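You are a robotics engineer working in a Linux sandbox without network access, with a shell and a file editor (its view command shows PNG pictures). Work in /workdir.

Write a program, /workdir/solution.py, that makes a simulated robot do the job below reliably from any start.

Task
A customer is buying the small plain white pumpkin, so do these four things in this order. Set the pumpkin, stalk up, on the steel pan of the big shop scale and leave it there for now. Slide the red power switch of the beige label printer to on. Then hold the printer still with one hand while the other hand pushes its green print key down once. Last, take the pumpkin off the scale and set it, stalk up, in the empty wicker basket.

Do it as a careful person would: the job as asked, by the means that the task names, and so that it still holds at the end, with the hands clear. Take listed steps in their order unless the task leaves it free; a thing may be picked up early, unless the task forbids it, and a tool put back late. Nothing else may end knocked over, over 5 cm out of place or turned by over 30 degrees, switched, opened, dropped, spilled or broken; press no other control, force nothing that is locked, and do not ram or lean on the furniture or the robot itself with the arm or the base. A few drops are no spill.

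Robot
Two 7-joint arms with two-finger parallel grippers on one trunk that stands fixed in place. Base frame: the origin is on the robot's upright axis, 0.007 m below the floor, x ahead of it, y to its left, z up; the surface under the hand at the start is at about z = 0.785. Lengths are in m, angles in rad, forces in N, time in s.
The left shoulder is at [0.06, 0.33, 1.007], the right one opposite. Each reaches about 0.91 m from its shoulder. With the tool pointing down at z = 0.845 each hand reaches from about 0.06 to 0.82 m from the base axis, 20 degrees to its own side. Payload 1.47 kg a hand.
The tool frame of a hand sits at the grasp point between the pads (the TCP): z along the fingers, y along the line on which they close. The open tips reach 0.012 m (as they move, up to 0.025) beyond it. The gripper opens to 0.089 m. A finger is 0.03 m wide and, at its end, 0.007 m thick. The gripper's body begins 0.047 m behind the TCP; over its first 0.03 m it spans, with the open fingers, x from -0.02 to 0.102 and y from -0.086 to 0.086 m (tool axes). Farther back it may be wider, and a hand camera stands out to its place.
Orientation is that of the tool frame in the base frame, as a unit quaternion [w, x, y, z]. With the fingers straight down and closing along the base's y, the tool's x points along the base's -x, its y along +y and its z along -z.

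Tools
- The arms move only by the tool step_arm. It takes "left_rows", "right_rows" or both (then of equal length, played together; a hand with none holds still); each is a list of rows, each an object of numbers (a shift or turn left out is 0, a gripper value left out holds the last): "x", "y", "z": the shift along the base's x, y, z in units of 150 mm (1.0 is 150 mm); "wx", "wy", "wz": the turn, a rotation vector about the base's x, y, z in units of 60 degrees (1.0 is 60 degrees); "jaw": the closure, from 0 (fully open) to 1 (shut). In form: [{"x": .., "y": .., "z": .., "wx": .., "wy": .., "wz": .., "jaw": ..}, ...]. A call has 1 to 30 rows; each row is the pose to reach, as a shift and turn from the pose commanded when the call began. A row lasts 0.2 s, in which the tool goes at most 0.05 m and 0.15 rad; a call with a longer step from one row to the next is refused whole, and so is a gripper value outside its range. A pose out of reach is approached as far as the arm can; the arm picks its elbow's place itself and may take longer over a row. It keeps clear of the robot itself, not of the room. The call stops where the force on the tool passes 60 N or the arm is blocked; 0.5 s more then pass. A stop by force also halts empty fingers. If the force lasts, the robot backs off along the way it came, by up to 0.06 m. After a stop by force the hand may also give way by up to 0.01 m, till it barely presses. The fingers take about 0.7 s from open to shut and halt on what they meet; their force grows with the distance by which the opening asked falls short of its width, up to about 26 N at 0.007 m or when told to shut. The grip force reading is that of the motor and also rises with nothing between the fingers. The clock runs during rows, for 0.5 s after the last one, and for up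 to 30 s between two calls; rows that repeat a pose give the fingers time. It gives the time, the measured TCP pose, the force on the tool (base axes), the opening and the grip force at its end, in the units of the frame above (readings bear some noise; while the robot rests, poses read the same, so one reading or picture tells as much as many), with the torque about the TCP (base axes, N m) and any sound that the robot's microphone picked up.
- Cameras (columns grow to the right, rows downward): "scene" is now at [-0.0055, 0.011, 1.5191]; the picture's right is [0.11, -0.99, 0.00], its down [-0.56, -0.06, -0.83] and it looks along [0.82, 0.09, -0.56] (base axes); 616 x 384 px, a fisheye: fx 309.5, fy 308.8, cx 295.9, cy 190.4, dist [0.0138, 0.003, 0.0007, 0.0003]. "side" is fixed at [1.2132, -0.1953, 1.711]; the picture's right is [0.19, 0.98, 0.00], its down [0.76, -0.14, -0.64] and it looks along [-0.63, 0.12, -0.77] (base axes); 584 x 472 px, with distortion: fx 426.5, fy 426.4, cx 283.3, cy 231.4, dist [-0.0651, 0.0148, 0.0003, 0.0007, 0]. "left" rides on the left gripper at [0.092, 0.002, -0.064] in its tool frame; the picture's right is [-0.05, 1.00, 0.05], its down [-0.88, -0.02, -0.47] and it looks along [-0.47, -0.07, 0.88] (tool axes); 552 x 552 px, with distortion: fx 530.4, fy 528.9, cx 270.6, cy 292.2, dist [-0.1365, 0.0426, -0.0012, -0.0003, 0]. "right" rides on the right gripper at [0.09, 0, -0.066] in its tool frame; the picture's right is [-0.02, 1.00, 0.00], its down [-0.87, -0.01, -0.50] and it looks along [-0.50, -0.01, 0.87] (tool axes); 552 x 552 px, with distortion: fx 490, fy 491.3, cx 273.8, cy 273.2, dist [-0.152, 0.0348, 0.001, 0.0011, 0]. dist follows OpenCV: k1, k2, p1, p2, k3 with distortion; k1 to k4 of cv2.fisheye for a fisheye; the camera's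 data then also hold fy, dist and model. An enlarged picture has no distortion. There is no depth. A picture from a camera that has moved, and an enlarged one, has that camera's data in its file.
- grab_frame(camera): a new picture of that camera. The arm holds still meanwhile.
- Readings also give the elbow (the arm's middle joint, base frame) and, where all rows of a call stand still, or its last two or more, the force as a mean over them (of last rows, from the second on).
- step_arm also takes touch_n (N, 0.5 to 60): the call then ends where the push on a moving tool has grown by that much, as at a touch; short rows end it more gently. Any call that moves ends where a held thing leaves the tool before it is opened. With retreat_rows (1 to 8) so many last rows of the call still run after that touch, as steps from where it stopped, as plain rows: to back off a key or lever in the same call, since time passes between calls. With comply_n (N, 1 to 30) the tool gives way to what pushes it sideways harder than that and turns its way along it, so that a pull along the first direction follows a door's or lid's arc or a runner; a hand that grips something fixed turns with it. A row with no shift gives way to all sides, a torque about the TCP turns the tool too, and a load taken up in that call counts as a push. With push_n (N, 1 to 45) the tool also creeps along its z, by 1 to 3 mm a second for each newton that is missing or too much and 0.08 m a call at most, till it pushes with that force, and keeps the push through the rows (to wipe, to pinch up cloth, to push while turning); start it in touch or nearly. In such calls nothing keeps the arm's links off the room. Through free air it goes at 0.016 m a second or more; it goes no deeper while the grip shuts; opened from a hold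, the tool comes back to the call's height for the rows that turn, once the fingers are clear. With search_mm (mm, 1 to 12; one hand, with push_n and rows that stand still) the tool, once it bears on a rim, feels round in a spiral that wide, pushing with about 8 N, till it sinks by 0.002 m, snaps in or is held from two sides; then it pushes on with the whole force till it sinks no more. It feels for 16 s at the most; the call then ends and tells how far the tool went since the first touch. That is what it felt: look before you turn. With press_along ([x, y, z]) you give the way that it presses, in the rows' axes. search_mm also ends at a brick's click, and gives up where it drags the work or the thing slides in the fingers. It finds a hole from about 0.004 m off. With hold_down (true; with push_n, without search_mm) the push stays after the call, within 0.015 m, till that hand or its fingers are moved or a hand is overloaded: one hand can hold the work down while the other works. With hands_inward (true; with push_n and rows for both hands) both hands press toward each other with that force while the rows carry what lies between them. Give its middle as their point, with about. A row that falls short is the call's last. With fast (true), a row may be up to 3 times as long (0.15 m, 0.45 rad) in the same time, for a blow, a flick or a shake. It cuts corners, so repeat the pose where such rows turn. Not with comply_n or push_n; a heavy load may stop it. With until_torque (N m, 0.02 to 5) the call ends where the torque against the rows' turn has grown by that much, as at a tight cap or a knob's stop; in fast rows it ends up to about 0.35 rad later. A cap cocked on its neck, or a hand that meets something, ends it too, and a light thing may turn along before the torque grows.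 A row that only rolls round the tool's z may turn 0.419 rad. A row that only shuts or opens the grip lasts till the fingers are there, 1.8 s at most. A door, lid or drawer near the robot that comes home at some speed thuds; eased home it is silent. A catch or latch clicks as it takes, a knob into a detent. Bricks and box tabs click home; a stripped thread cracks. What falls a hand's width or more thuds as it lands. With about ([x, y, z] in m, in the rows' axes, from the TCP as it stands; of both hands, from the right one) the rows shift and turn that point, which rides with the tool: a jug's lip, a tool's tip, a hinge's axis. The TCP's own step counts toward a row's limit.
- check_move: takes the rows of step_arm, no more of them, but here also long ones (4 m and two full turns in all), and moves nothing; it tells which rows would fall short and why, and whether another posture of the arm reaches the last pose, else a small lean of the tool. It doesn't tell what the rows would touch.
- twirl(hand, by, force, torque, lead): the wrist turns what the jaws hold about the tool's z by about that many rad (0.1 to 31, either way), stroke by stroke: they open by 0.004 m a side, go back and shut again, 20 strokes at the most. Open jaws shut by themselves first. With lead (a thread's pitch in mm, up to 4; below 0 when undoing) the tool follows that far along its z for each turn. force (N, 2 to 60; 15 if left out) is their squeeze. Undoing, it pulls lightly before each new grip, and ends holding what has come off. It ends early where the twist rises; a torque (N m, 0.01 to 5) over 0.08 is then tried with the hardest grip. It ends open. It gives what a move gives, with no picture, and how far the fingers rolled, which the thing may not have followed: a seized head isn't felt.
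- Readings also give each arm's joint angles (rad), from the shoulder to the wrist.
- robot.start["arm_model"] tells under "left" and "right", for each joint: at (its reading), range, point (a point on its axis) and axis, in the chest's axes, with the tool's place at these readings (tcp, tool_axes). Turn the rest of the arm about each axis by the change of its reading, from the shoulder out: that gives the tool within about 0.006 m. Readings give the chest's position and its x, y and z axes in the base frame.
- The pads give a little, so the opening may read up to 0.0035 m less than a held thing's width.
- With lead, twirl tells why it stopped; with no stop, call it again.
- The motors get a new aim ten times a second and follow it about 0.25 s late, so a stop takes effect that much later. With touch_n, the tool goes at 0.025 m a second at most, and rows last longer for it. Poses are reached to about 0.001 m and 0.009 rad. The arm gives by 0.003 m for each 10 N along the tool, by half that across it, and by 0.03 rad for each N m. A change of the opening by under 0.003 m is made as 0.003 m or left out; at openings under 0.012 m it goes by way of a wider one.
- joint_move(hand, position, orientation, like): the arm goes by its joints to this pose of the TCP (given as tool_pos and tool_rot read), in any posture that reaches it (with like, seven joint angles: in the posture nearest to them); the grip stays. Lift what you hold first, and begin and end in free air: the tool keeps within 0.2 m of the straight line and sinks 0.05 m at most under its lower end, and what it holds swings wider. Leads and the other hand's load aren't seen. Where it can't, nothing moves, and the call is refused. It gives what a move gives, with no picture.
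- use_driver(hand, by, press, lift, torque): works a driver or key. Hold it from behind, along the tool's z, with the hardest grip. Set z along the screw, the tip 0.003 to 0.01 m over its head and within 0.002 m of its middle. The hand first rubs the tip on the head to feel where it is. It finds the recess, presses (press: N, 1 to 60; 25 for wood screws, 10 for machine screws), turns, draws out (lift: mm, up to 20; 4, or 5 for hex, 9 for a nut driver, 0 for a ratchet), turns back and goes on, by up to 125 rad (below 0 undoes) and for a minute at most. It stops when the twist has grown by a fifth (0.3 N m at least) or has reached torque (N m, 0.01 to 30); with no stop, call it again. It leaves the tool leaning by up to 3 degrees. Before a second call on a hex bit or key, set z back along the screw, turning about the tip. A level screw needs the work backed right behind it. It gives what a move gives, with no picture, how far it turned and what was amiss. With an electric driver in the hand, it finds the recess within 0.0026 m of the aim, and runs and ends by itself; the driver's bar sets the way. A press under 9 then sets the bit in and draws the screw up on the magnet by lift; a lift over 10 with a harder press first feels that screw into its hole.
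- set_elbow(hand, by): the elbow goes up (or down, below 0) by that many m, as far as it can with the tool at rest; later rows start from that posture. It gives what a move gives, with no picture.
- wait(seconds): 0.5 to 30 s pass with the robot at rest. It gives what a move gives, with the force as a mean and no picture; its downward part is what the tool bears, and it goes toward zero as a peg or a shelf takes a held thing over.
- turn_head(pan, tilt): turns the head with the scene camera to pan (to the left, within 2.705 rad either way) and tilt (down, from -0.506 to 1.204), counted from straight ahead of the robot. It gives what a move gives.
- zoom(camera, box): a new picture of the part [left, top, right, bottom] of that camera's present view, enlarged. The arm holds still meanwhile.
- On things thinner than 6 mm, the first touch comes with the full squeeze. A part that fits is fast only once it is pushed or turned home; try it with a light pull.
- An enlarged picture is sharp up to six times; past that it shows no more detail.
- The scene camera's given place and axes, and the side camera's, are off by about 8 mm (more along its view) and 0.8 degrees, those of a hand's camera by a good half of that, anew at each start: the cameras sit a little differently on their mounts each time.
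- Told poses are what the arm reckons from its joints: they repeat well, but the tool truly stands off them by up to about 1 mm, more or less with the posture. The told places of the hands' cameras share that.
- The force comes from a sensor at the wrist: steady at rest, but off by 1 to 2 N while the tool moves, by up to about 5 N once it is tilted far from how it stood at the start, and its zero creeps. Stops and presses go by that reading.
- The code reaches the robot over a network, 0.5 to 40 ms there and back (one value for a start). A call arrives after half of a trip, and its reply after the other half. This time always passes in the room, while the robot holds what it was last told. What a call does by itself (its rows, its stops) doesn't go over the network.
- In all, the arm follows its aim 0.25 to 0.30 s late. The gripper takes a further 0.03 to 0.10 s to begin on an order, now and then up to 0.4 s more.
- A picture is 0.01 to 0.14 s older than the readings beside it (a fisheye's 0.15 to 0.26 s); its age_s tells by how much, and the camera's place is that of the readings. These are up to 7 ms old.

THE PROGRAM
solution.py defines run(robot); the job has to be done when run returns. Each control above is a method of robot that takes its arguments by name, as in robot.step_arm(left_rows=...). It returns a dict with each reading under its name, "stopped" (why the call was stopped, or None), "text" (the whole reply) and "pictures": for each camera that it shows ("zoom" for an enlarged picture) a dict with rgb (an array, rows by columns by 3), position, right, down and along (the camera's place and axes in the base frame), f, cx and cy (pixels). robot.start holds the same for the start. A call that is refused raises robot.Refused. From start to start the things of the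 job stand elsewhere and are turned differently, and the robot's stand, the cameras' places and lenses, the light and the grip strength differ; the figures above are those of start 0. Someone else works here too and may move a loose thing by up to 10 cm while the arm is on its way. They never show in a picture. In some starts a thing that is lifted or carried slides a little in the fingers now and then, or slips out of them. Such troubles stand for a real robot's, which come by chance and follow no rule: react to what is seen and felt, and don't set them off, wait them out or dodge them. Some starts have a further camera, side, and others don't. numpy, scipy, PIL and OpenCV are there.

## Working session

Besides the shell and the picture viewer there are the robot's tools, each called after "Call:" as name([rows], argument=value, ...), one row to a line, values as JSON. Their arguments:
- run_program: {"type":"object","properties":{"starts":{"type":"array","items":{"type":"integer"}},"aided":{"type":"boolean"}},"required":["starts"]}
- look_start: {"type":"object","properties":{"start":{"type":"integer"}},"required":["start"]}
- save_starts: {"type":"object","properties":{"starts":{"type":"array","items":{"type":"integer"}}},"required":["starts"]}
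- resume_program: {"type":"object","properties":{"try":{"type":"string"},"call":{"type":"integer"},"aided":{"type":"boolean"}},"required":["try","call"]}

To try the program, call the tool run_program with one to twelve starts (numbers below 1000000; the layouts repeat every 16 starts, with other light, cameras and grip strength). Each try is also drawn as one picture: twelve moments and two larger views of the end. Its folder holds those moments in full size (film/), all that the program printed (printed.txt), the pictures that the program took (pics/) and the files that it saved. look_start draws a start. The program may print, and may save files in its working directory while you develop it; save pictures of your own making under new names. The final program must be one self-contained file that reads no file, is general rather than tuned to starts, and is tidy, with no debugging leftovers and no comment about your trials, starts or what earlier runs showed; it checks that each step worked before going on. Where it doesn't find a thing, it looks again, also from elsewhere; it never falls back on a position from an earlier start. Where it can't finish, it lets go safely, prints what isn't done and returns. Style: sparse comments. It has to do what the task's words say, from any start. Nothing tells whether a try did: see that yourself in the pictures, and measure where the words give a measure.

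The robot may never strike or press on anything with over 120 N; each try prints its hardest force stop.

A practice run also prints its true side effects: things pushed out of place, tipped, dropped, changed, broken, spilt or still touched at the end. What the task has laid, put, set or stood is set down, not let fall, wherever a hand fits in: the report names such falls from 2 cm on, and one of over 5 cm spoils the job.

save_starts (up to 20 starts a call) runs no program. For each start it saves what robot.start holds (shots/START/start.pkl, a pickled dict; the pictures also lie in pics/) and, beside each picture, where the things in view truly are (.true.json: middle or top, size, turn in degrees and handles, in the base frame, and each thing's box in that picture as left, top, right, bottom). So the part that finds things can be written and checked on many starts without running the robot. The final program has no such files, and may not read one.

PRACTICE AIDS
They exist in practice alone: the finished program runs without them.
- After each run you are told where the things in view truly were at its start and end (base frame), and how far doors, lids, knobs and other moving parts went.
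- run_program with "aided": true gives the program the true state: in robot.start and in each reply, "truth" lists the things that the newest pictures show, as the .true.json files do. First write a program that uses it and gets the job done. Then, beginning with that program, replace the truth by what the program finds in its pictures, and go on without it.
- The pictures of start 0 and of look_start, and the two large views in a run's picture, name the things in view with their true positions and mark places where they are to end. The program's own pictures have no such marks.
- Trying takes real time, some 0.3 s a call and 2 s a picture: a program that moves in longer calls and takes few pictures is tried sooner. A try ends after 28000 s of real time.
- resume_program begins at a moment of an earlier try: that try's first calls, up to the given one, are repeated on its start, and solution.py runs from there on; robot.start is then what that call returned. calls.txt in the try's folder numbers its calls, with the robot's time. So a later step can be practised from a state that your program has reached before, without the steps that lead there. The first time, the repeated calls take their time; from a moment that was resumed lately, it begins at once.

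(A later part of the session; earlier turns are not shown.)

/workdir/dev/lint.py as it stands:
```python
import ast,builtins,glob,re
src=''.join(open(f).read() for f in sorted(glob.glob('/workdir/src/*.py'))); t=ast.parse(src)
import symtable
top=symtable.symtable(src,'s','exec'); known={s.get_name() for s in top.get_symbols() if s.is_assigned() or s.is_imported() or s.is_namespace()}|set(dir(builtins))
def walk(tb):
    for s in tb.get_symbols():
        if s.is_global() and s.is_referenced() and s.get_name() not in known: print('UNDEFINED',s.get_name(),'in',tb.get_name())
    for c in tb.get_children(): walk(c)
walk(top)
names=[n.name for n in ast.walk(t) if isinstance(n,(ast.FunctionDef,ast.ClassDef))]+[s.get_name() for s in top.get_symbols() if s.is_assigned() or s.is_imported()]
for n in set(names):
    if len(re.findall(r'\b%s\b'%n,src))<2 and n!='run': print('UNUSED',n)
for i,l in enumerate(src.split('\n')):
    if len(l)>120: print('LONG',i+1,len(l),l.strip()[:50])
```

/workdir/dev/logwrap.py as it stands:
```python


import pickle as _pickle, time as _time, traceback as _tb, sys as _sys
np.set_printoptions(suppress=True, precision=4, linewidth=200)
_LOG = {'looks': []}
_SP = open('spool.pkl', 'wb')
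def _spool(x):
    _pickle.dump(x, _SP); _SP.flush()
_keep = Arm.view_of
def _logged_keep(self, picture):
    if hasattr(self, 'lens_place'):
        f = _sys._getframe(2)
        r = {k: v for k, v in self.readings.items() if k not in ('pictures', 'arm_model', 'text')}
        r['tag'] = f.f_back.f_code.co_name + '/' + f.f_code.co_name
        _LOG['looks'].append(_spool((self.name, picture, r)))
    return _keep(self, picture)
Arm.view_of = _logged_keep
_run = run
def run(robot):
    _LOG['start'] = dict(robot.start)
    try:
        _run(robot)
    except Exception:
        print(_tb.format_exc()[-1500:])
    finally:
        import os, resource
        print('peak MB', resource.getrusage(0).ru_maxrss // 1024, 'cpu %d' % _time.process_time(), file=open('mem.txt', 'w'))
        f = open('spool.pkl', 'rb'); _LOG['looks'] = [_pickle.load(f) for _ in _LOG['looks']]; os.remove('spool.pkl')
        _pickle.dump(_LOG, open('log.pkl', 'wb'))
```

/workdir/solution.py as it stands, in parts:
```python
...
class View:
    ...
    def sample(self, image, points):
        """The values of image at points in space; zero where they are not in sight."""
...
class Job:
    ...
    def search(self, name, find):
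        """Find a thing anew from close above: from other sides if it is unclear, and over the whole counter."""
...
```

Call:
run_program(starts=[285086,437982,511743,270191,85863,317905,355190,22649,75845,507789])

```text
start 285086: the program ran to its end; ended at 461 s after 280 calls; force stops 0; side effects: none; picture: runs/045_start285086/film.png
truly, at the start (base frame, m): white pumpkin middle [0.507, -0.325, 0.822], turned 84.0 degrees; shop scale pan top [0.797, -0.26, 0.898], turned -95.0 degrees; power switch of the label printer middle [0.339, -0.156, 0.876], slid to 0.0 (shut 0.0, open 0.017); label printer middle [0.275, -0.143, 0.828], turned 123.0 degrees; print key middle [0.296, -0.092, 0.875], slid to -0.0 (shut 0.0, open 0.004); basket top [0.359, 0.291, 0.797], turned -95.0 degrees; lid of the label printer middle [0.229, -0.173, 0.872], turned to -0.0 degrees (shut 0.0, open 105.0); rubber stamp middle [0.53, 0.172, 0.83], turned -52.0 degrees; ink pad middle [0.54, 0.038, 0.796], turned -59.0 degrees; flask cup middle [0.514, -0.513, 1.029], turned 91.0 degrees; lid of the ink pad middle [0.605, 0.076, 0.791], turned to 180.0 degrees (shut 0.0, open 180.0); wicker basket middle [0.359, 0.291, 0.851], turned -95.0 degrees; order card middle [0.524, -0.102, 0.789], turned -106.0 degrees; full label roll middle [0.699, 0.064, 0.82], turned -50.0 degrees; sponge middle [0.596, 0.252, 0.806]; onion squash middle [0.316, -0.505, 0.857], turned -107.0 degrees
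truly, at the end (base frame, m): white pumpkin middle [0.384, 0.284, 0.83], turned -141.0 degrees; shop scale pan top [0.797, -0.26, 0.898], turned -95.0 degrees; power switch of the label printer middle [0.326, -0.138, 0.876], slid to 0.0166 (shut 0.0, open 0.017); label printer middle [0.271, -0.139, 0.828], turned 124.0 degrees; print key middle [0.292, -0.087, 0.875], slid to -0.0 (shut 0.0, open 0.004); basket top [0.359, 0.291, 0.797], turned -95.0 degrees; flask cup middle [0.514, -0.513, 1.029], turned 91.0 degrees; vacuum flask middle [0.514, -0.513, 0.92], turned 91.0 degrees; onion squash middle [0.316, -0.505, 0.857], turned -107.0 degrees
truly, parts that move: power switch of the label printer slides from 0 (shut) to 17 (open) mm: 0 at the start, 0 to 16.6 on the way, 16.6 at the end; print key slides from 0 (shut) to 4 (open) mm: -0 at the start, -0 to 4.1 on the way, -0 at the end; lid of the label printer turns from 0 (shut) to 105 (open) degrees: -0 at the start, -0 to -0 on the way, -0 at the end; lid of the ink pad turns from 0 (shut) to 180 (open) degrees: 180 at the start, 180 to 180 on the way, 180 at the end; shop scale tare button slides from 0 (shut) to 2 (open) mm: -0 at the start, -0 to -0 on the way, -0 at the end
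Done.

start 437982: the program ran to its end; ended at 451 s after 272 calls; force stops 0; side effects: none; picture: runs/045_start437982/film.png
truly, at the start (base frame, m): white pumpkin middle [0.507, -0.325, 0.822], turned 84.0 degrees; shop scale pan top [0.797, -0.26, 0.898], turned -95.0 degrees; power switch of the label printer middle [0.339, -0.156, 0.876], slid to 0.0 (shut 0.0, open 0.017); label printer middle [0.275, -0.143, 0.828], turned 123.0 degrees; print key middle [0.296, -0.092, 0.875], slid to -0.0 (shut 0.0, open 0.004); basket top [0.359, 0.291, 0.797], turned -95.0 degrees; flask cup middle [0.514, -0.513, 1.029], turned 91.0 degrees; vacuum flask middle [0.514, -0.513, 0.92], turned 91.0 degrees; onion squash middle [0.316, -0.505, 0.857], turned -107.0 degrees; lid of the label printer middle [0.229, -0.173, 0.872], turned to -0.0 degrees (shut 0.0, open 105.0); shop scale tare button middle [0.623, -0.308, 0.856], slid to -0.0 (shut 0.0, open 0.002); wicker basket middle [0.359, 0.291, 0.851], turned -95.0 degrees; ink pad middle [0.54, 0.038, 0.796], turned -59.0 degrees; rubber stamp middle [0.53, 0.172, 0.83], turned -52.0 degrees
truly, at the end (base frame, m): white pumpkin middle [0.385, 0.285, 0.83], turned -139.0 degrees; shop scale pan top [0.797, -0.26, 0.898], turned -95.0 degrees; power switch of the label printer middle [0.33, -0.143, 0.876], slid to 0.0166 (shut 0.0, open 0.017); label printer middle [0.275, -0.143, 0.828], turned 123.0 degrees; print key middle [0.296, -0.092, 0.875], slid to -0.0 (shut 0.0, open 0.004); basket top [0.359, 0.291, 0.797], turned -95.0 degrees; flask cup middle [0.514, -0.513, 1.029], turned 91.0 degrees; vacuum flask middle [0.514, -0.513, 0.92], turned 91.0 degrees; onion squash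 middle [0.316, -0.505, 0.857], turned -107.0 degrees
truly, parts that move: power switch of the label printer slides from 0 (shut) to 17 (open) mm: 0 at the start, 0 to 16.6 on the way, 16.6 at the end; print key slides from 0 (shut) to 4 (open) mm: -0 at the start, -0 to 4.1 on the way, -0 at the end; lid of the label printer turns from 0 (shut) to 105 (open) degrees: -0 at the start, -0 to -0 on the way, -0 at the end; shop scale tare button slides from 0 (shut) to 2 (open) mm: -0 at the start, -0 to -0 on the way, -0 at the end; lid of the ink pad turns from 0 (shut) to 180 (open) degrees: 180 at the start, 180 to 180 on the way, 180 at the end
Done.

start 511743: the program ran to its end; ended at 477 s after 288 calls; force stops 0; side effects: none; picture: runs/045_start511743/film.png
truly, at the start (base frame, m): white pumpkin middle [0.349, -0.254, 0.824], turned 23.0 degrees; power switch of the label printer middle [0.439, 0.026, 0.878], slid to 0.0 (shut 0.0, open 0.017); label printer middle [0.401, -0.027, 0.83], turned -171.0 degrees; print key middle [0.363, 0.014, 0.877], slid to -0.0 (shut 0.0, open 0.004); basket top [0.355, 0.313, 0.799], turned -92.0 degrees; lid of the label printer middle [0.409, -0.08, 0.874], turned to -0.0 degrees (shut 0.0, open 105.0); rubber stamp middle [0.528, 0.209, 0.832], turned -60.0 degrees; wicker basket middle [0.355, 0.313, 0.853], turned -92.0 degrees; ink pad middle [0.595, 0.122, 0.798], turned -142.0 degrees; order card middle [0.539, -0.071, 0.792], turned -103.0 degrees; lid of the ink pad middle [0.641, 0.063, 0.793], turned to 180.0 degrees (shut 0.0, open 180.0)
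truly, at the end (base frame, m): white pumpkin middle [0.33, 0.312, 0.832], turned -29.0 degrees; shop scale pan top [0.819, -0.215, 0.9], turned -92.0 degrees; power switch of the label printer middle [0.422, 0.024, 0.878], slid to 0.0166 (shut 0.0, open 0.017); label printer middle [0.4, -0.026, 0.83], turned -170.0 degrees; print key middle [0.361, 0.014, 0.877], slid to -0.0 (shut 0.0, open 0.004); basket top [0.355, 0.313, 0.799], turned -92.0 degrees; flask cup middle [0.556, -0.56, 1.031], turned -104.0 degrees; vacuum flask middle [0.556, -0.56, 0.922], turned -104.0 degrees; lid middle [0.59, 0.653, 0.901], turned -94.0 degrees
truly, parts that move: power switch of the label printer slides from 0 (shut) to 17 (open) mm: 0 at the start, 0 to 16.6 on the way, 16.6 at the end; print key slides from 0 (shut) to 4 (open) mm: -0 at the start, -0 to 4.1 on the way, -0 at the end; lid of the label printer turns from 0 (shut) to 105 (open) degrees: -0 at the start, -0 to -0 on the way, -0 at the end; lid of the ink pad turns from 0 (shut) to 180 (open) degrees: 180 at the start, 180 to 180 on the way, 180 at the end; shop scale tare button slides from 0 (shut) to 2 (open) mm: -0 at the start, -0 to -0 on the way, -0 at the end
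Done.

start 270191: the program ran to its end; ended at 429 s after 259 calls; force stops 0; side effects: none; picture: runs/045_start270191/film.png
truly, at the start (base frame, m): white pumpkin middle [0.348, -0.253, 0.824], turned 23.0 degrees; shop scale pan top [0.819, -0.215, 0.9], turned -92.0 degrees; power switch of the label printer middle [0.439, 0.026, 0.878], slid to 0.0 (shut 0.0, open 0.017); label printer middle [0.401, -0.027, 0.83], turned -171.0 degrees; print key middle [0.363, 0.014, 0.877], slid to -0.0 (shut 0.0, open 0.004); basket top [0.355, 0.313, 0.799], turned -92.0 degrees; lid of the label printer middle [0.409, -0.08, 0.874], turned to -0.0 degrees (shut 0.0, open 105.0); wicker basket middle [0.355, 0.313, 0.853], turned -92.0 degrees; rubber stamp middle [0.528, 0.209, 0.832], turned -60.0 degrees; order card middle [0.539, -0.071, 0.792], turned -103.0 degrees; shop scale tare button middle [0.648, -0.271, 0.858], slid to -0.0 (shut 0.0, open 0.002); ink pad middle [0.595, 0.122, 0.798], turned -142.0 degrees
truly, at the end (base frame, m): white pumpkin middle [0.377, 0.308, 0.832], turned -141.0 degrees; shop scale pan top [0.819, -0.215, 0.9], turned -92.0 degrees; power switch of the label printer middle [0.421, 0.024, 0.878], slid to 0.0166 (shut 0.0, open 0.017); label printer middle [0.4, -0.026, 0.83], turned -170.0 degrees; print key middle [0.361, 0.014, 0.877], slid to -0.0 (shut 0.0, open 0.004); basket top [0.355, 0.313, 0.799], turned -92.0 degrees; flask cup middle [0.556, -0.56, 1.031], turned -104.0 degrees; vacuum flask middle [0.556, -0.56, 0.922], turned -104.0 degrees; lid middle [0.59, 0.653, 0.901], turned -94.0 degrees
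truly, parts that move: power switch of the label printer slides from 0 (shut) to 17 (open) mm: 0 at the start, 0 to 16.6 on the way, 16.6 at the end; print key slides from 0 (shut) to 4 (open) mm: -0 at the start, -0 to 4.1 on the way, -0 at the end; lid of the label printer turns from 0 (shut) to 105 (open) degrees: -0 at the start, -0 to -0 on the way, -0 at the end; shop scale tare button slides from 0 (shut) to 2 (open) mm: -0 at the start, -0 to -0 on the way, -0 at the end; lid of the ink pad turns from 0 (shut) to 180 (open) degrees: 180 at the start, 180 to 180 on the way, 180 at the end
Done.

start 85863: the program ran to its end; ended at 447 s after 271 calls; force stops 0; side effects: none; picture: runs/045_start85863/film.png
truly, at the start (base frame, m): white pumpkin middle [0.396, -0.332, 0.812], turned -131.0 degrees; shop scale pan top [0.827, 0.018, 0.887], turned -90.0 degrees; power switch of the label printer middle [0.298, -0.034, 0.866], slid to 0.0 (shut 0.0, open 0.016); label printer middle [0.322, -0.094, 0.818], turned -113.0 degrees; print key middle [0.268, -0.104, 0.865], slid to -0.0 (shut 0.0, open 0.004); basket top [0.332, 0.392, 0.788], turned -87.0 degrees; lid of the label printer middle [0.371, -0.115, 0.861], turned to -0.0 degrees (shut 0.0, open 105.0); flask cup middle [0.515, -0.466, 1.017], turned 174.0 degrees; order card middle [0.545, 0.15, 0.78], turned -101.0 degrees
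truly, at the end (base frame, m): white pumpkin middle [0.307, 0.392, 0.82], turned -25.0 degrees; shop scale pan top [0.827, 0.018, 0.887], turned -90.0 degrees; power switch of the label printer middle [0.29, -0.05, 0.866], slid to 0.0164 (shut 0.0, open 0.016); label printer middle [0.321, -0.095, 0.818], turned -113.0 degrees; print key middle [0.267, -0.106, 0.865], slid to -0.0 (shut 0.0, open 0.004); basket top [0.332, 0.392, 0.788], turned -87.0 degrees; flask cup middle [0.515, -0.466, 1.017], turned 174.0 degrees; lid middle [0.287, -0.528, 0.888], turned -80.0 degrees; seed tub middle [0.287, -0.528, 0.834], turned -80.0 degrees; vacuum flask middle [0.515, -0.466, 0.909], turned 174.0 degrees
truly, parts that move: power switch of the label printer slides from 0 (shut) to 16 (open) mm: 0 at the start, 0 to 16.4 on the way, 16.4 at the end; print key slides from 0 (shut) to 4 (open) mm: -0 at the start, -0 to 4.1 on the way, -0 at the end; lid of the label printer turns from 0 (shut) to 105 (open) degrees: -0 at the start, -0 to -0 on the way, -0 at the end; shop scale tare button slides from 0 (shut) to 2 (open) mm: -0 at the start, -0 to -0 on the way, -0 at the end; lid of the ink pad turns from 0 (shut) to 180 (open) degrees: 180 at the start, 180 to 180 on the way, 180 at the end
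Done.

start 317905: the program ran to its end; ended at 450 s after 287 calls; force stops 0; side effects: none; picture: runs/045_start317905/film.png
truly, at the start (base frame, m): white pumpkin middle [0.515, -0.358, 0.741], turned -121.0 degrees; shop scale pan top [0.84, -0.03, 0.81], turned -84.0 degrees; power switch of the label printer middle [0.432, 0.083, 0.791], slid to -0.0 (shut 0.0, open 0.015); label printer middle [0.375, 0.1, 0.747], turned 119.0 degrees; print key middle [0.398, 0.145, 0.79], slid to -0.0 (shut 0.0, open 0.004); basket top [0.334, 0.401, 0.719], turned -84.0 degrees; lid of the label printer middle [0.332, 0.076, 0.787], turned to -0.0 degrees (shut 0.0, open 105.0); shop scale tare button middle [0.693, -0.102, 0.772], slid to -0.0 (shut 0.0, open 0.002); wicker basket middle [0.334, 0.401, 0.768], turned -84.0 degrees; flask cup middle [0.589, -0.533, 0.929], turned 104.0 degrees; order card middle [0.571, 0.065, 0.712], turned -95.0 degrees
truly, at the end (base frame, m): white pumpkin middle [0.334, 0.401, 0.749], turned -31.0 degrees; shop scale pan top [0.84, -0.03, 0.81], turned -84.0 degrees; power switch of the label printer middle [0.423, 0.099, 0.791], slid to 0.015 (shut 0.0, open 0.015); label printer middle [0.374, 0.102, 0.747], turned 120.0 degrees; print key middle [0.396, 0.147, 0.79], slid to -0.0 (shut 0.0, open 0.004); basket top [0.334, 0.401, 0.719], turned -84.0 degrees; flask cup middle [0.589, -0.533, 0.929], turned 104.0 degrees; lid middle [0.584, 0.715, 0.811], turned -31.0 degrees; vacuum flask middle [0.589, -0.533, 0.83], turned 104.0 degrees
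truly, parts that move: power switch of the label printer slides from 0 (shut) to 15 (open) mm: -0 at the start, -0 to 15 on the way, 15 at the end; print key slides from 0 (shut) to 4 (open) mm: -0 at the start, -0 to 3.8 on the way, -0 at the end; lid of the label printer turns from 0 (shut) to 105 (open) degrees: -0 at the start, -0 to -0 on the way, -0 at the end; shop scale tare button slides from 0 (shut) to 2 (open) mm: -0 at the start, -0 to -0 on the way, -0 at the end; lid of the ink pad turns from 0 (shut) to 180 (open) degrees: 180 at the start, 180 to 180 on the way, 180 at the end
Done.

start 355190: the program ran to its end; ended at 413 s after 262 calls; force stops 0; side effects: none; picture: runs/045_start355190/film.png
truly, at the start (base frame, m): white pumpkin middle [0.275, -0.325, 0.815], turned -92.0 degrees; shop scale pan top [0.87, -0.114, 0.891], turned -96.0 degrees; power switch of the label printer middle [0.401, 0.128, 0.869], slid to 0.0 (shut 0.0, open 0.016); label printer middle [0.426, 0.068, 0.821], turned -112.0 degrees; print key middle [0.373, 0.057, 0.868], slid to -0.0 (shut 0.0, open 0.004); basket top [0.417, 0.455, 0.791], turned -92.0 degrees; lid of the label printer middle [0.476, 0.049, 0.865], turned to -0.0 degrees (shut 0.0, open 105.0); onion squash middle [0.503, -0.409, 0.85], turned 71.0 degrees; shop scale tare button middle [0.696, -0.157, 0.849], slid to -0.0 (shut 0.0, open 0.002)
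truly, at the end (base frame, m): white pumpkin middle [0.414, 0.419, 0.823], turned -151.0 degrees; shop scale pan top [0.87, -0.114, 0.891], turned -96.0 degrees; power switch of the label printer middle [0.393, 0.111, 0.869], slid to 0.0164 (shut 0.0, open 0.016); label printer middle [0.425, 0.066, 0.821], turned -111.0 degrees; print key middle [0.371, 0.054, 0.868], slid to -0.0 (shut 0.0, open 0.004); basket top [0.417, 0.455, 0.791], turned -92.0 degrees; wicker basket middle [0.417, 0.455, 0.845], turned -92.0 degrees
truly, parts that move: power switch of the label printer slides from 0 (shut) to 16 (open) mm: 0 at the start, 0 to 16.4 on the way, 16.4 at the end; print key slides from 0 (shut) to 4 (open) mm: -0 at the start, -0 to 4.1 on the way, -0 at the end; lid of the label printer turns from 0 (shut) to 105 (open) degrees: -0 at the start, -0 to -0 on the way, -0 at the end; shop scale tare button slides from 0 (shut) to 2 (open) mm: -0 at the start, -0 to -0 on the way, -0 at the end; lid of the ink pad turns from 0 (shut) to 180 (open) degrees: 180 at the start, 180 to 180 on the way, 180 at the end
Done.

start 22649: the program ran to its end; ended at 449 s after 275 calls; force stops 0; side effects: none; picture: runs/045_start22649/film.png
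truly, at the start (base frame, m): white pumpkin middle [0.408, -0.143, 0.84], turned -166.0 degrees; shop scale pan top [0.834, -0.017, 0.918], turned -93.0 degrees; power switch of the label printer middle [0.269, 0.068, 0.896], slid to 0.0 (shut 0.0, open 0.017); label printer middle [0.284, 0.133, 0.846], turned 32.0 degrees; print key middle [0.336, 0.11, 0.895], slid to -0.0 (shut 0.0, open 0.004); basket top [0.37, 0.529, 0.815], turned -93.0 degrees; lid of the label printer middle [0.255, 0.18, 0.891], turned to -0.0 degrees (shut 0.0, open 105.0)
truly, at the end (base frame, m): white pumpkin middle [0.338, 0.5, 0.848], turned 103.0 degrees; shop scale pan top [0.834, -0.017, 0.918], turned -93.0 degrees; power switch of the label printer middle [0.284, 0.078, 0.896], slid to 0.0169 (shut 0.0, open 0.017); label printer middle [0.285, 0.134, 0.846], turned 32.0 degrees; print key middle [0.337, 0.111, 0.895], slid to -0.0 (shut 0.0, open 0.004); basket top [0.37, 0.529, 0.815], turned -93.0 degrees; wicker basket middle [0.37, 0.529, 0.87], turned -93.0 degrees
truly, parts that move: power switch of the label printer slides from 0 (shut) to 17 (open) mm: 0 at the start, 0 to 16.9 on the way, 16.9 at the end; print key slides from 0 (shut) to 4 (open) mm: -0 at the start, -0 to 4.2 on the way, -0 at the end; lid of the label printer turns from 0 (shut) to 105 (open) degrees: -0 at the start, -0 to -0 on the way, -0 at the end; shop scale tare button slides from 0 (shut) to 2 (open) mm: -0 at the start, -0 to -0 on the way, -0 at the end; lid of the ink pad turns from 0 (shut) to 180 (open) degrees: 180 at the start, 180 to 180 on the way, 180 at the end
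Done.

start 75845: the program ran to its end; ended at 468 s after 282 calls; force stops 0; side effects: none; picture: runs/045_start75845/film.png
truly, at the start (base frame, m): white pumpkin middle [0.57, -0.172, 0.748], turned 150.0 degrees; shop scale pan top [0.845, -0.082, 0.817], turned -85.0 degrees; power switch of the label printer middle [0.403, -0.035, 0.798], slid to -0.0 (shut 0.0, open 0.015); label printer middle [0.351, -0.062, 0.754], turned 163.0 degrees; print key middle [0.336, -0.014, 0.797], slid to -0.0 (shut 0.0, open 0.004); basket top [0.338, 0.381, 0.727], turned -90.0 degrees; lid of the label printer middle [0.336, -0.109, 0.794], turned to -0.0 degrees (shut 0.0, open 105.0); wicker basket middle [0.338, 0.381, 0.775], turned -90.0 degrees; rubber stamp middle [0.528, 0.29, 0.756], turned -61.0 degrees; ink pad middle [0.536, 0.152, 0.726], turned -85.0 degrees
truly, at the end (base frame, m): white pumpkin middle [0.332, 0.379, 0.756], turned 139.0 degrees; shop scale pan top [0.845, -0.082, 0.817], turned -85.0 degrees; power switch of the label printer middle [0.387, -0.03, 0.798], slid to 0.015 (shut 0.0, open 0.015); label printer middle [0.348, -0.062, 0.754], turned 163.0 degrees; print key middle [0.334, -0.014, 0.797], slid to -0.0 (shut 0.0, open 0.004); basket top [0.338, 0.381, 0.727], turned -90.0 degrees; lid middle [0.577, 0.689, 0.819], turned -78.0 degrees
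truly, parts that move: power switch of the label printer slides from 0 (shut) to 15 (open) mm: -0 at the start, -0 to 15 on the way, 15 at the end; print key slides from 0 (shut) to 4 (open) mm: -0 at the start, -0 to 3.7 on the way, -0 at the end; lid of the label printer turns from 0 (shut) to 105 (open) degrees: -0 at the start, -0 to -0 on the way, -0 at the end; shop scale tare button slides from 0 (shut) to 2 (open) mm: -0 at the start, -0 to -0 on the way, -0 at the end; lid of the ink pad turns from 0 (shut) to 180 (open) degrees: 180 at the start, 180 to 180 on the way, 180 at the end
Done.

start 507789: the program ran to its end; ended at 454 s after 263 calls; force stops 0; side effects: none; picture: runs/045_start507789/film.png
truly, at the start (base frame, m): white pumpkin middle [0.35, -0.344, 0.744], turned 169.0 degrees; shop scale pan top [0.81, -0.154, 0.813], turned -86.0 degrees; power switch of the label printer middle [0.369, -0.124, 0.794], slid to -0.0 (shut 0.0, open 0.015); label printer middle [0.317, -0.094, 0.75], turned 105.0 degrees; print key middle [0.35, -0.056, 0.793], slid to -0.0 (shut 0.0, open 0.004); basket top [0.347, 0.282, 0.722], turned -86.0 degrees; lid of the label printer middle [0.27, -0.107, 0.79], turned to -0.0 degrees (shut 0.0, open 105.0); lid middle [0.508, -0.528, 0.814], turned -136.0 degrees; shop scale tare button middle [0.661, -0.219, 0.775], slid to -0.0 (shut 0.0, open 0.002); seed tub middle [0.508, -0.528, 0.765], turned -136.0 degrees; rubber stamp middle [0.511, 0.203, 0.751], turned -54.0 degrees; order card middle [0.545, -0.048, 0.715], turned -97.0 degrees; wicker basket middle [0.347, 0.282, 0.771], turned -86.0 degrees; ink pad middle [0.584, 0.115, 0.722], turned -57.0 degrees; striped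 squash middle [0.687, -0.425, 0.751], turned -118.0 degrees; price ticket middle [0.703, -0.325, 0.715], turned -6.0 degrees
truly, at the end (base frame, m): white pumpkin middle [0.345, 0.28, 0.752], turned 171.0 degrees; shop scale pan top [0.81, -0.154, 0.813], turned -86.0 degrees; power switch of the label printer middle [0.366, -0.104, 0.794], slid to 0.015 (shut 0.0, open 0.015); label printer middle [0.318, -0.091, 0.75], turned 108.0 degrees; print key middle [0.349, -0.051, 0.793], slid to -0.0 (shut 0.0, open 0.004); basket top [0.347, 0.282, 0.722], turned -86.0 degrees; lid middle [0.508, -0.528, 0.814], turned -136.0 degrees; seed tub middle [0.508, -0.528, 0.765], turned -136.0 degrees
truly, parts that move: power switch of the label printer slides from 0 (shut) to 15 (open) mm: -0 at the start, -0 to 15 on the way, 15 at the end; print key slides from 0 (shut) to 4 (open) mm: -0 at the start, -0 to 3.7 on the way, -0 at the end; lid of the label printer turns from 0 (shut) to 105 (open) degrees: -0 at the start, -0 to -0 on the way, -0 at the end; shop scale tare button slides from 0 (shut) to 2 (open) mm: -0 at the start, -0 to -0 on the way, -0 at the end; lid of the ink pad turns from 0 (shut) to 180 (open) degrees: 180 at the start, 180 to 180 on the way, 180 at the end
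Done.
```

```bash
cd /workdir && cp -r src dev/src_045 2>/dev/null; cat dev/build.sh; ls runs | tail -15; grep "FOREARM\|UNREACHED\|left the t\|PICK False\|heard: click" runs/045_*/trace.txt | cut -c1-200 | head -60
```

```text
#!/bin/bash
# build.sh            -> final solution.py
# build.sh f1 f2 ...  -> src + logging wrapper + extra dev files
cd /workdir
if [ $# -eq 0 ]; then cat src/*.py > solution.py; else cat src/*.py "$@" dev/logwrap.py > solution.py; fi
python3 -m py_compile solution.py && wc -l solution.py
python3 dev/lint.py
043_start14
043_start2
043_start6
043_start9
044_start14
045_start22649
045_start270191
045_start285086
045_start317905
045_start355190
045_start437982
045_start507789
045_start511743
045_start75845
045_start85863
runs/045_start22649/trace.txt: 352.0 l advance<push_home 1  p [0.3385 0.1062 0.9228] F [0.6 0.2 1.7] w 0.0 oF [-0. -0. 15.] j3 0.0 heard: click 
runs/045_start270191/trace.txt: 311.1 l advance<push_home 1  p [0.3568 0.0185 0.9003] F [1.9 0.2 2.3] w 0.0 oF [ 0.  0. 12.] j3 0.1 heard: click 
runs/045_start285086/trace.txt: 327.8 l advance<push_home 1  p [ 0.2966 -0.0845  0.9032] F [ 0.1 -0.4  1.9] w 0.0 oF [-1.  1. 13.] j3 1.4 heard: click 
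runs/045_start317905/trace.txt: 333.8 l advance<push_home 1  p [0.4004 0.1465 0.8177] F [-2.  -0.5  0.7] w 0.0 oF [ 0. -0. 13.] j3 0.1 heard: click 
runs/045_start355190/trace.txt: 292.3 r advance<push_home 1  p [0.3659 0.0564 0.8963] F [-0.7  0.4  1.4] w 0.0 oF [-2.  0. 13.] j3 -0.2 heard: click 
runs/045_start355190/trace.txt:FOREARM right come_up 32 0.023 -> 0.023 True
runs/045_start437982/trace.txt: 316.6 l advance<push_home 1  p [ 0.3006 -0.089   0.9024] F [-0.4  1.7  3.1] w 0.0 oF [ 2. -0. 13.] j3 1.4 heard: click 
runs/045_start507789/trace.txt: 310.7 l advance<push_home 1  p [ 0.3459 -0.0451  0.8156] F [ 0.   1.5 -0.3] w 0.0 oF [-1.  0. 15.] j3 1.1 heard: click 
runs/045_start511743/trace.txt:PICK False lean 26 tilt 27 side 1 size 1.036 w/s 0.0859 off(tool) [  5.5   6.5 -99.7] grip 0.1
runs/045_start511743/trace.txt: 360.4 l advance<push_home 1  p [0.3609 0.0186 0.9064] F [-0.8  0.4  0.2] w 0.0 oF [-0. -0. 13.] j3 -0.1 heard: click 
runs/045_start75845/trace.txt: 312.6 l advance<push_home 1  p [ 0.3312 -0.0061  0.8214] F [ 0.6 -0.3  1.2] w 0.0 oF [-0. -0. 13.] j3 1.2 heard: click 
runs/045_start85863/trace.txt: 314.9 r advance<push_home 1  p [ 0.2601 -0.1016  0.8922] F [-0.7 -0.7  2.8] w 0.0 oF [-0. -1. 12.] j3 0.1 heard: click 
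```

```bash
cd /workdir && grep -n "PICK" runs/045_start511743/trace.txt; n=$(grep -n "PICK False" runs/045_start511743/trace.txt | cut -d: -f1); sed -n "$((n-14)),$((n+25))p" runs/045_start511743/trace.txt | cut -c1-190; cat runs/045_start511743/printed.txt | head
```

```text
47:PICK False lean 26 tilt 27 side 1 size 1.036 w/s 0.0859 off(tool) [  5.5   6.5 -99.7] grip 0.1
71:PICK True lean 26 tilt 27 side 1 size 1.036 w/s 0.0837 off(tool) [ 2.1  5.9 -8.8] grip 27.5
200:PICK True lean 26 tilt 27 side -1 size 1.036 w/s 0.0837 off(tool) [  2.8  -6.3 -12.1] grip 27.9
 127.9 r pick<bring_pumpkin 7 {'touch_n': 4} p [ 0.3734 -0.2443  0.8802] F [0.5 0.2 0.5] w 0.089 oF [-0. -0. -0.] j3 1.5  
STANDS pumpkin True
 131.7 r pick<bring_pumpkin 11 {'touch_n': 5} p [ 0.3575 -0.2563  0.8429] F [0.5 0.  0.4] w 0.089 oF [-0. -0.  0.] j3 1.5  
 136.0 r pick<bring_pumpkin 19 {'touch_n': 6} p [ 0.3499 -0.2615  0.8247] F [ 3.  -0.4  3.9] w 0.0893 oF [-1. -0. -0.] j3 1.6  
 137.7 r jaw<pick 2  p [ 0.3495 -0.2616  0.8261] F [-0.4 -0.6  9.1] w 0.0867 oF [-1.  0. -0.] j3 1.6  
 138.8 r pick<bring_pumpkin 3  p [ 0.3483 -0.2622  0.8377] F [ 0.7  0.  -2.2] w 0.0867 oF [-0. -0. -0.] j3 1.5  
 140.7 r steady_force<load 4  p [ 0.3485 -0.2624  0.8383] F [0.9 0.1 0.3] w 0.0797 oF [-0. -0. -0.] j3 1.5  
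 142.0 r steady_force<load 4  p [ 0.3485 -0.2624  0.8383] F [1.  0.  0.1] w 0.0797 oF [-0. -0. -0.] j3 1.5  
 143.1 r jaw<release 2  p [ 0.3485 -0.2624  0.8382] F [ 0.8  0.  -0.3] w 0.089 oF [-0. -0. -0.] j3 1.5  
 144.3 r release<pick 3  p [ 0.3524 -0.2613  0.8453] F [ 1.2  0.  -0.4] w 0.089 oF [-0. -0. -0.] j3 1.5  
 145.6 r steady_force<load 4  p [ 0.3524 -0.2613  0.8452] F [ 1.4  0.  -0.1] w 0.089 oF [-0. -0. -0.] j3 1.5  
 146.7 r release<pick 3  p [ 0.3552 -0.2606  0.852 ] F [ 1.1 -0.1 -0.4] w 0.089 oF [-0.  0.  0.] j3 1.5  
 148.1 r steady_force<load 4  p [ 0.3552 -0.2606  0.8519] F [ 1.1  0.  -0.1] w 0.089 oF [-0. -0.  0.] j3 1.5  
 150.8 r release<pick 11  p [ 0.3841 -0.24    0.9192] F [ 0.7 -0.1 -0.3] w 0.089 oF [-0. -0. -0.] j3 1.4  
PICK False lean 26 tilt 27 side 1 size 1.036 w/s 0.0859 off(tool) [  5.5   6.5 -99.7] grip 0.1
 151.9 r <genexpr><follow_route 2  p [ 0.383 -0.24   0.959] F [ 0.8 -0.2  0. ] w 0.089 oF [-0. -0. -0.] j3 1.3  
 156.4 r <genexpr><follow_route 20  p [ 0.3205 -0.68    1.212 ] F [0.5 0.1 0.1] w 0.089 oF [-0. -0.  0.] j3 0.3  
 157.2 r <genexpr><follow_route 1  p [ 0.3203 -0.6799  1.2116] F [0.1 0.1 0.1] w 0.089 oF [-0.  0.  0.] j3 0.3  
 161.6 r <genexpr><follow_route 19  p [ 0.2971 -0.2592  0.9643] F [0.2 0.1 0.2] w 0.089 oF [-1. -0.  0.] j3 0.5  
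 162.4 r <genexpr><follow_route 1  p [ 0.297  -0.2589  0.9631] F [ 0.3 -0.2  0.2] w 0.089 oF [-0.  0.  0.] j3 0.5  
SEE pumpkin [ 0.349  -0.2588  0.792 ] t0 yaw 19 size 1.036 fit 1.00
 170.2 r <genexpr><follow_route 18  p [ 0.3852 -0.2392  0.9568] F [0.4 0.  0. ] w 0.089 oF [-0. -0.  0.] j3 1.3  
 171.3 r <genexpr><follow_route 3  p [ 0.3865 -0.2402  0.9068] F [ 0.6 -0.2  0.2] w 0.089 oF [-0.  0.  0.] j3 1.4  
 172.6 r <genexpr><follow_route 3  p [ 0.3865 -0.2404  0.957 ] F [ 0.9  0.1 -0.1] w 0.089 oF [-0.  0.  0.] j3 1.3  
 177.2 r <genexpr><follow_route 20  p [ 0.3196 -0.6796  1.2119] F [0.4 0.  0.5] w 0.089 oF [-0. -0.  0.] j3 0.5  
 177.9 r <genexpr><follow_route 1  p [ 0.3201 -0.6797  1.2117] F [ 0.2 -0.1  0.3] w 0.089 oF [-0. -0.  0.] j3 0.5  
 182.6 r <genexpr><follow_route 20  p [ 0.3858 -0.2399  0.9569] F [ 0.3 -0.4  0. ] w 0.089 oF [-1. -0.  0.] j3 1.3  
 183.8 r <genexpr><follow_route 3  p [ 0.3855 -0.2391  0.9063] F [ 0.3 -0.3  0. ] w 0.089 oF [-0. -0.  0.] j3 1.4  
PLAN right lean 26 tilt 27 grasp [ 0.3502 -0.2617  0.8272] side 1 to [ 0.7941 -0.2088  0.935 ] endtilt 27 top 0.980
 184.8 r jaw<bring_pumpkin 2  p [ 0.3856 -0.2391  0.9068] F [ 0.6 -0.2 -0.2] w 0.089 oF [-0.  0.  0.] j3 1.4  
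 186.1 r steady_force<tare 4  p [ 0.3856 -0.2391  0.9068] F [ 0.4 -0.4 -0.1] w 0.089 oF [-0. -0.  0.] j3 1.4  
 188.0 r pick<bring_pumpkin 6 {'touch_n': 4} p [ 0.3746 -0.247   0.8807] F [ 0.5 -0.2 -0.2] w 0.089 oF [-0.  0.  0.] j3 1.4  
STANDS pumpkin True
 191.8 r pick<bring_pumpkin 11 {'touch_n': 5} p [ 0.3561 -0.2576  0.8429] F [ 0.7 -0.4 -0.3] w 0.089 oF [-1.  0.  0.] j3 1.5  
 196.2 r pick<bring_pumpkin 19 {'touch_n': 6} p [ 0.3504 -0.2623  0.8252] F [ 1.3 -0.3  5. ] w 0.0893 oF [-0.  0.  0.] j3 1.5  
 197.3 r jaw<pick 2  p [ 0.3503 -0.262   0.826 ] F [-0.7  1.5  8.4] w 0.0867 oF [-0. -0.  0.] j3 1.5  
 198.4 r pick<bring_pumpkin 3  p [ 0.3489 -0.2624  0.8381] F [ 0.4 -0.2 -2.3] w 0.0867 oF [-0. -0.  0.] j3 1.5  
 199.8 r steady_force<load 4  p [ 0.349  -0.2625  0.838 ] F [ 0.3 -0.3 -2.4] w 0.0867 oF [-1. -0.  0.] j3 1.5  
PICK True lean 26 tilt 27 side 1 size 1.036 w/s 0.0837 off(tool) [ 2.1  5.9 -8.8] grip 27.5
 201.1 r carry<bring_pumpkin 4  p [ 0.3499 -0.2617  0.8622] F [ 0.6 -0.1 -2.3] w 0.0867 oF [-1. -0.  0.] j3 1.4  
Done.
```

```bash
cd /workdir && dev/build.sh && grep -n "open(\|pickle\|truth\|np.load\|np.save\|imwrite\|imread" solution.py; grep -n "print(" solution.py; grep -c "#" solution.py
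```

```text
1584 solution.py
1579:            print(f"Held up: {trouble}.")
1582:            print("Done.")
1584:    print(f"Not done: {', '.join(steps)}.")
17
```

```bash
cd /workdir && python3 - <<'E'
import random, os, re
used={int(m.group(1)) for d in os.listdir('runs') if (m:=re.search(r'start(\d+)',d))}
random.seed()
lay=list(range(16)); random.shuffle(lay)
lay+=random.sample(range(16),8)
out=[]
for l in lay:
    while True:
        s=random.randrange(100,62000)*16+l
        if s not in used and s not in out: break
    out.append(s)
print(out[:12],[s%16 for s in out[:12]]); print(out[12:],[s%16 for s in out[12:]])
E
md5sum solution.py; df -h /workdir | tail -1
```

```text
[10022, 783107, 579352, 34384, 225052, 219402, 341305, 486043, 177602, 763092, 87681, 840533] [6, 3, 8, 0, 12, 10, 9, 11, 2, 4, 1, 5]
[305655, 155327, 376558, 137725, 381678, 212371, 548367, 699677, 452944, 169796, 210965, 484007] [7, 15, 14, 13, 14, 3, 15, 13, 0, 4, 5, 7]
d4baea941a629ca704850a3ac659ad02  solution.py
/dev/vda        252G  7.3G   74G   9% /
```

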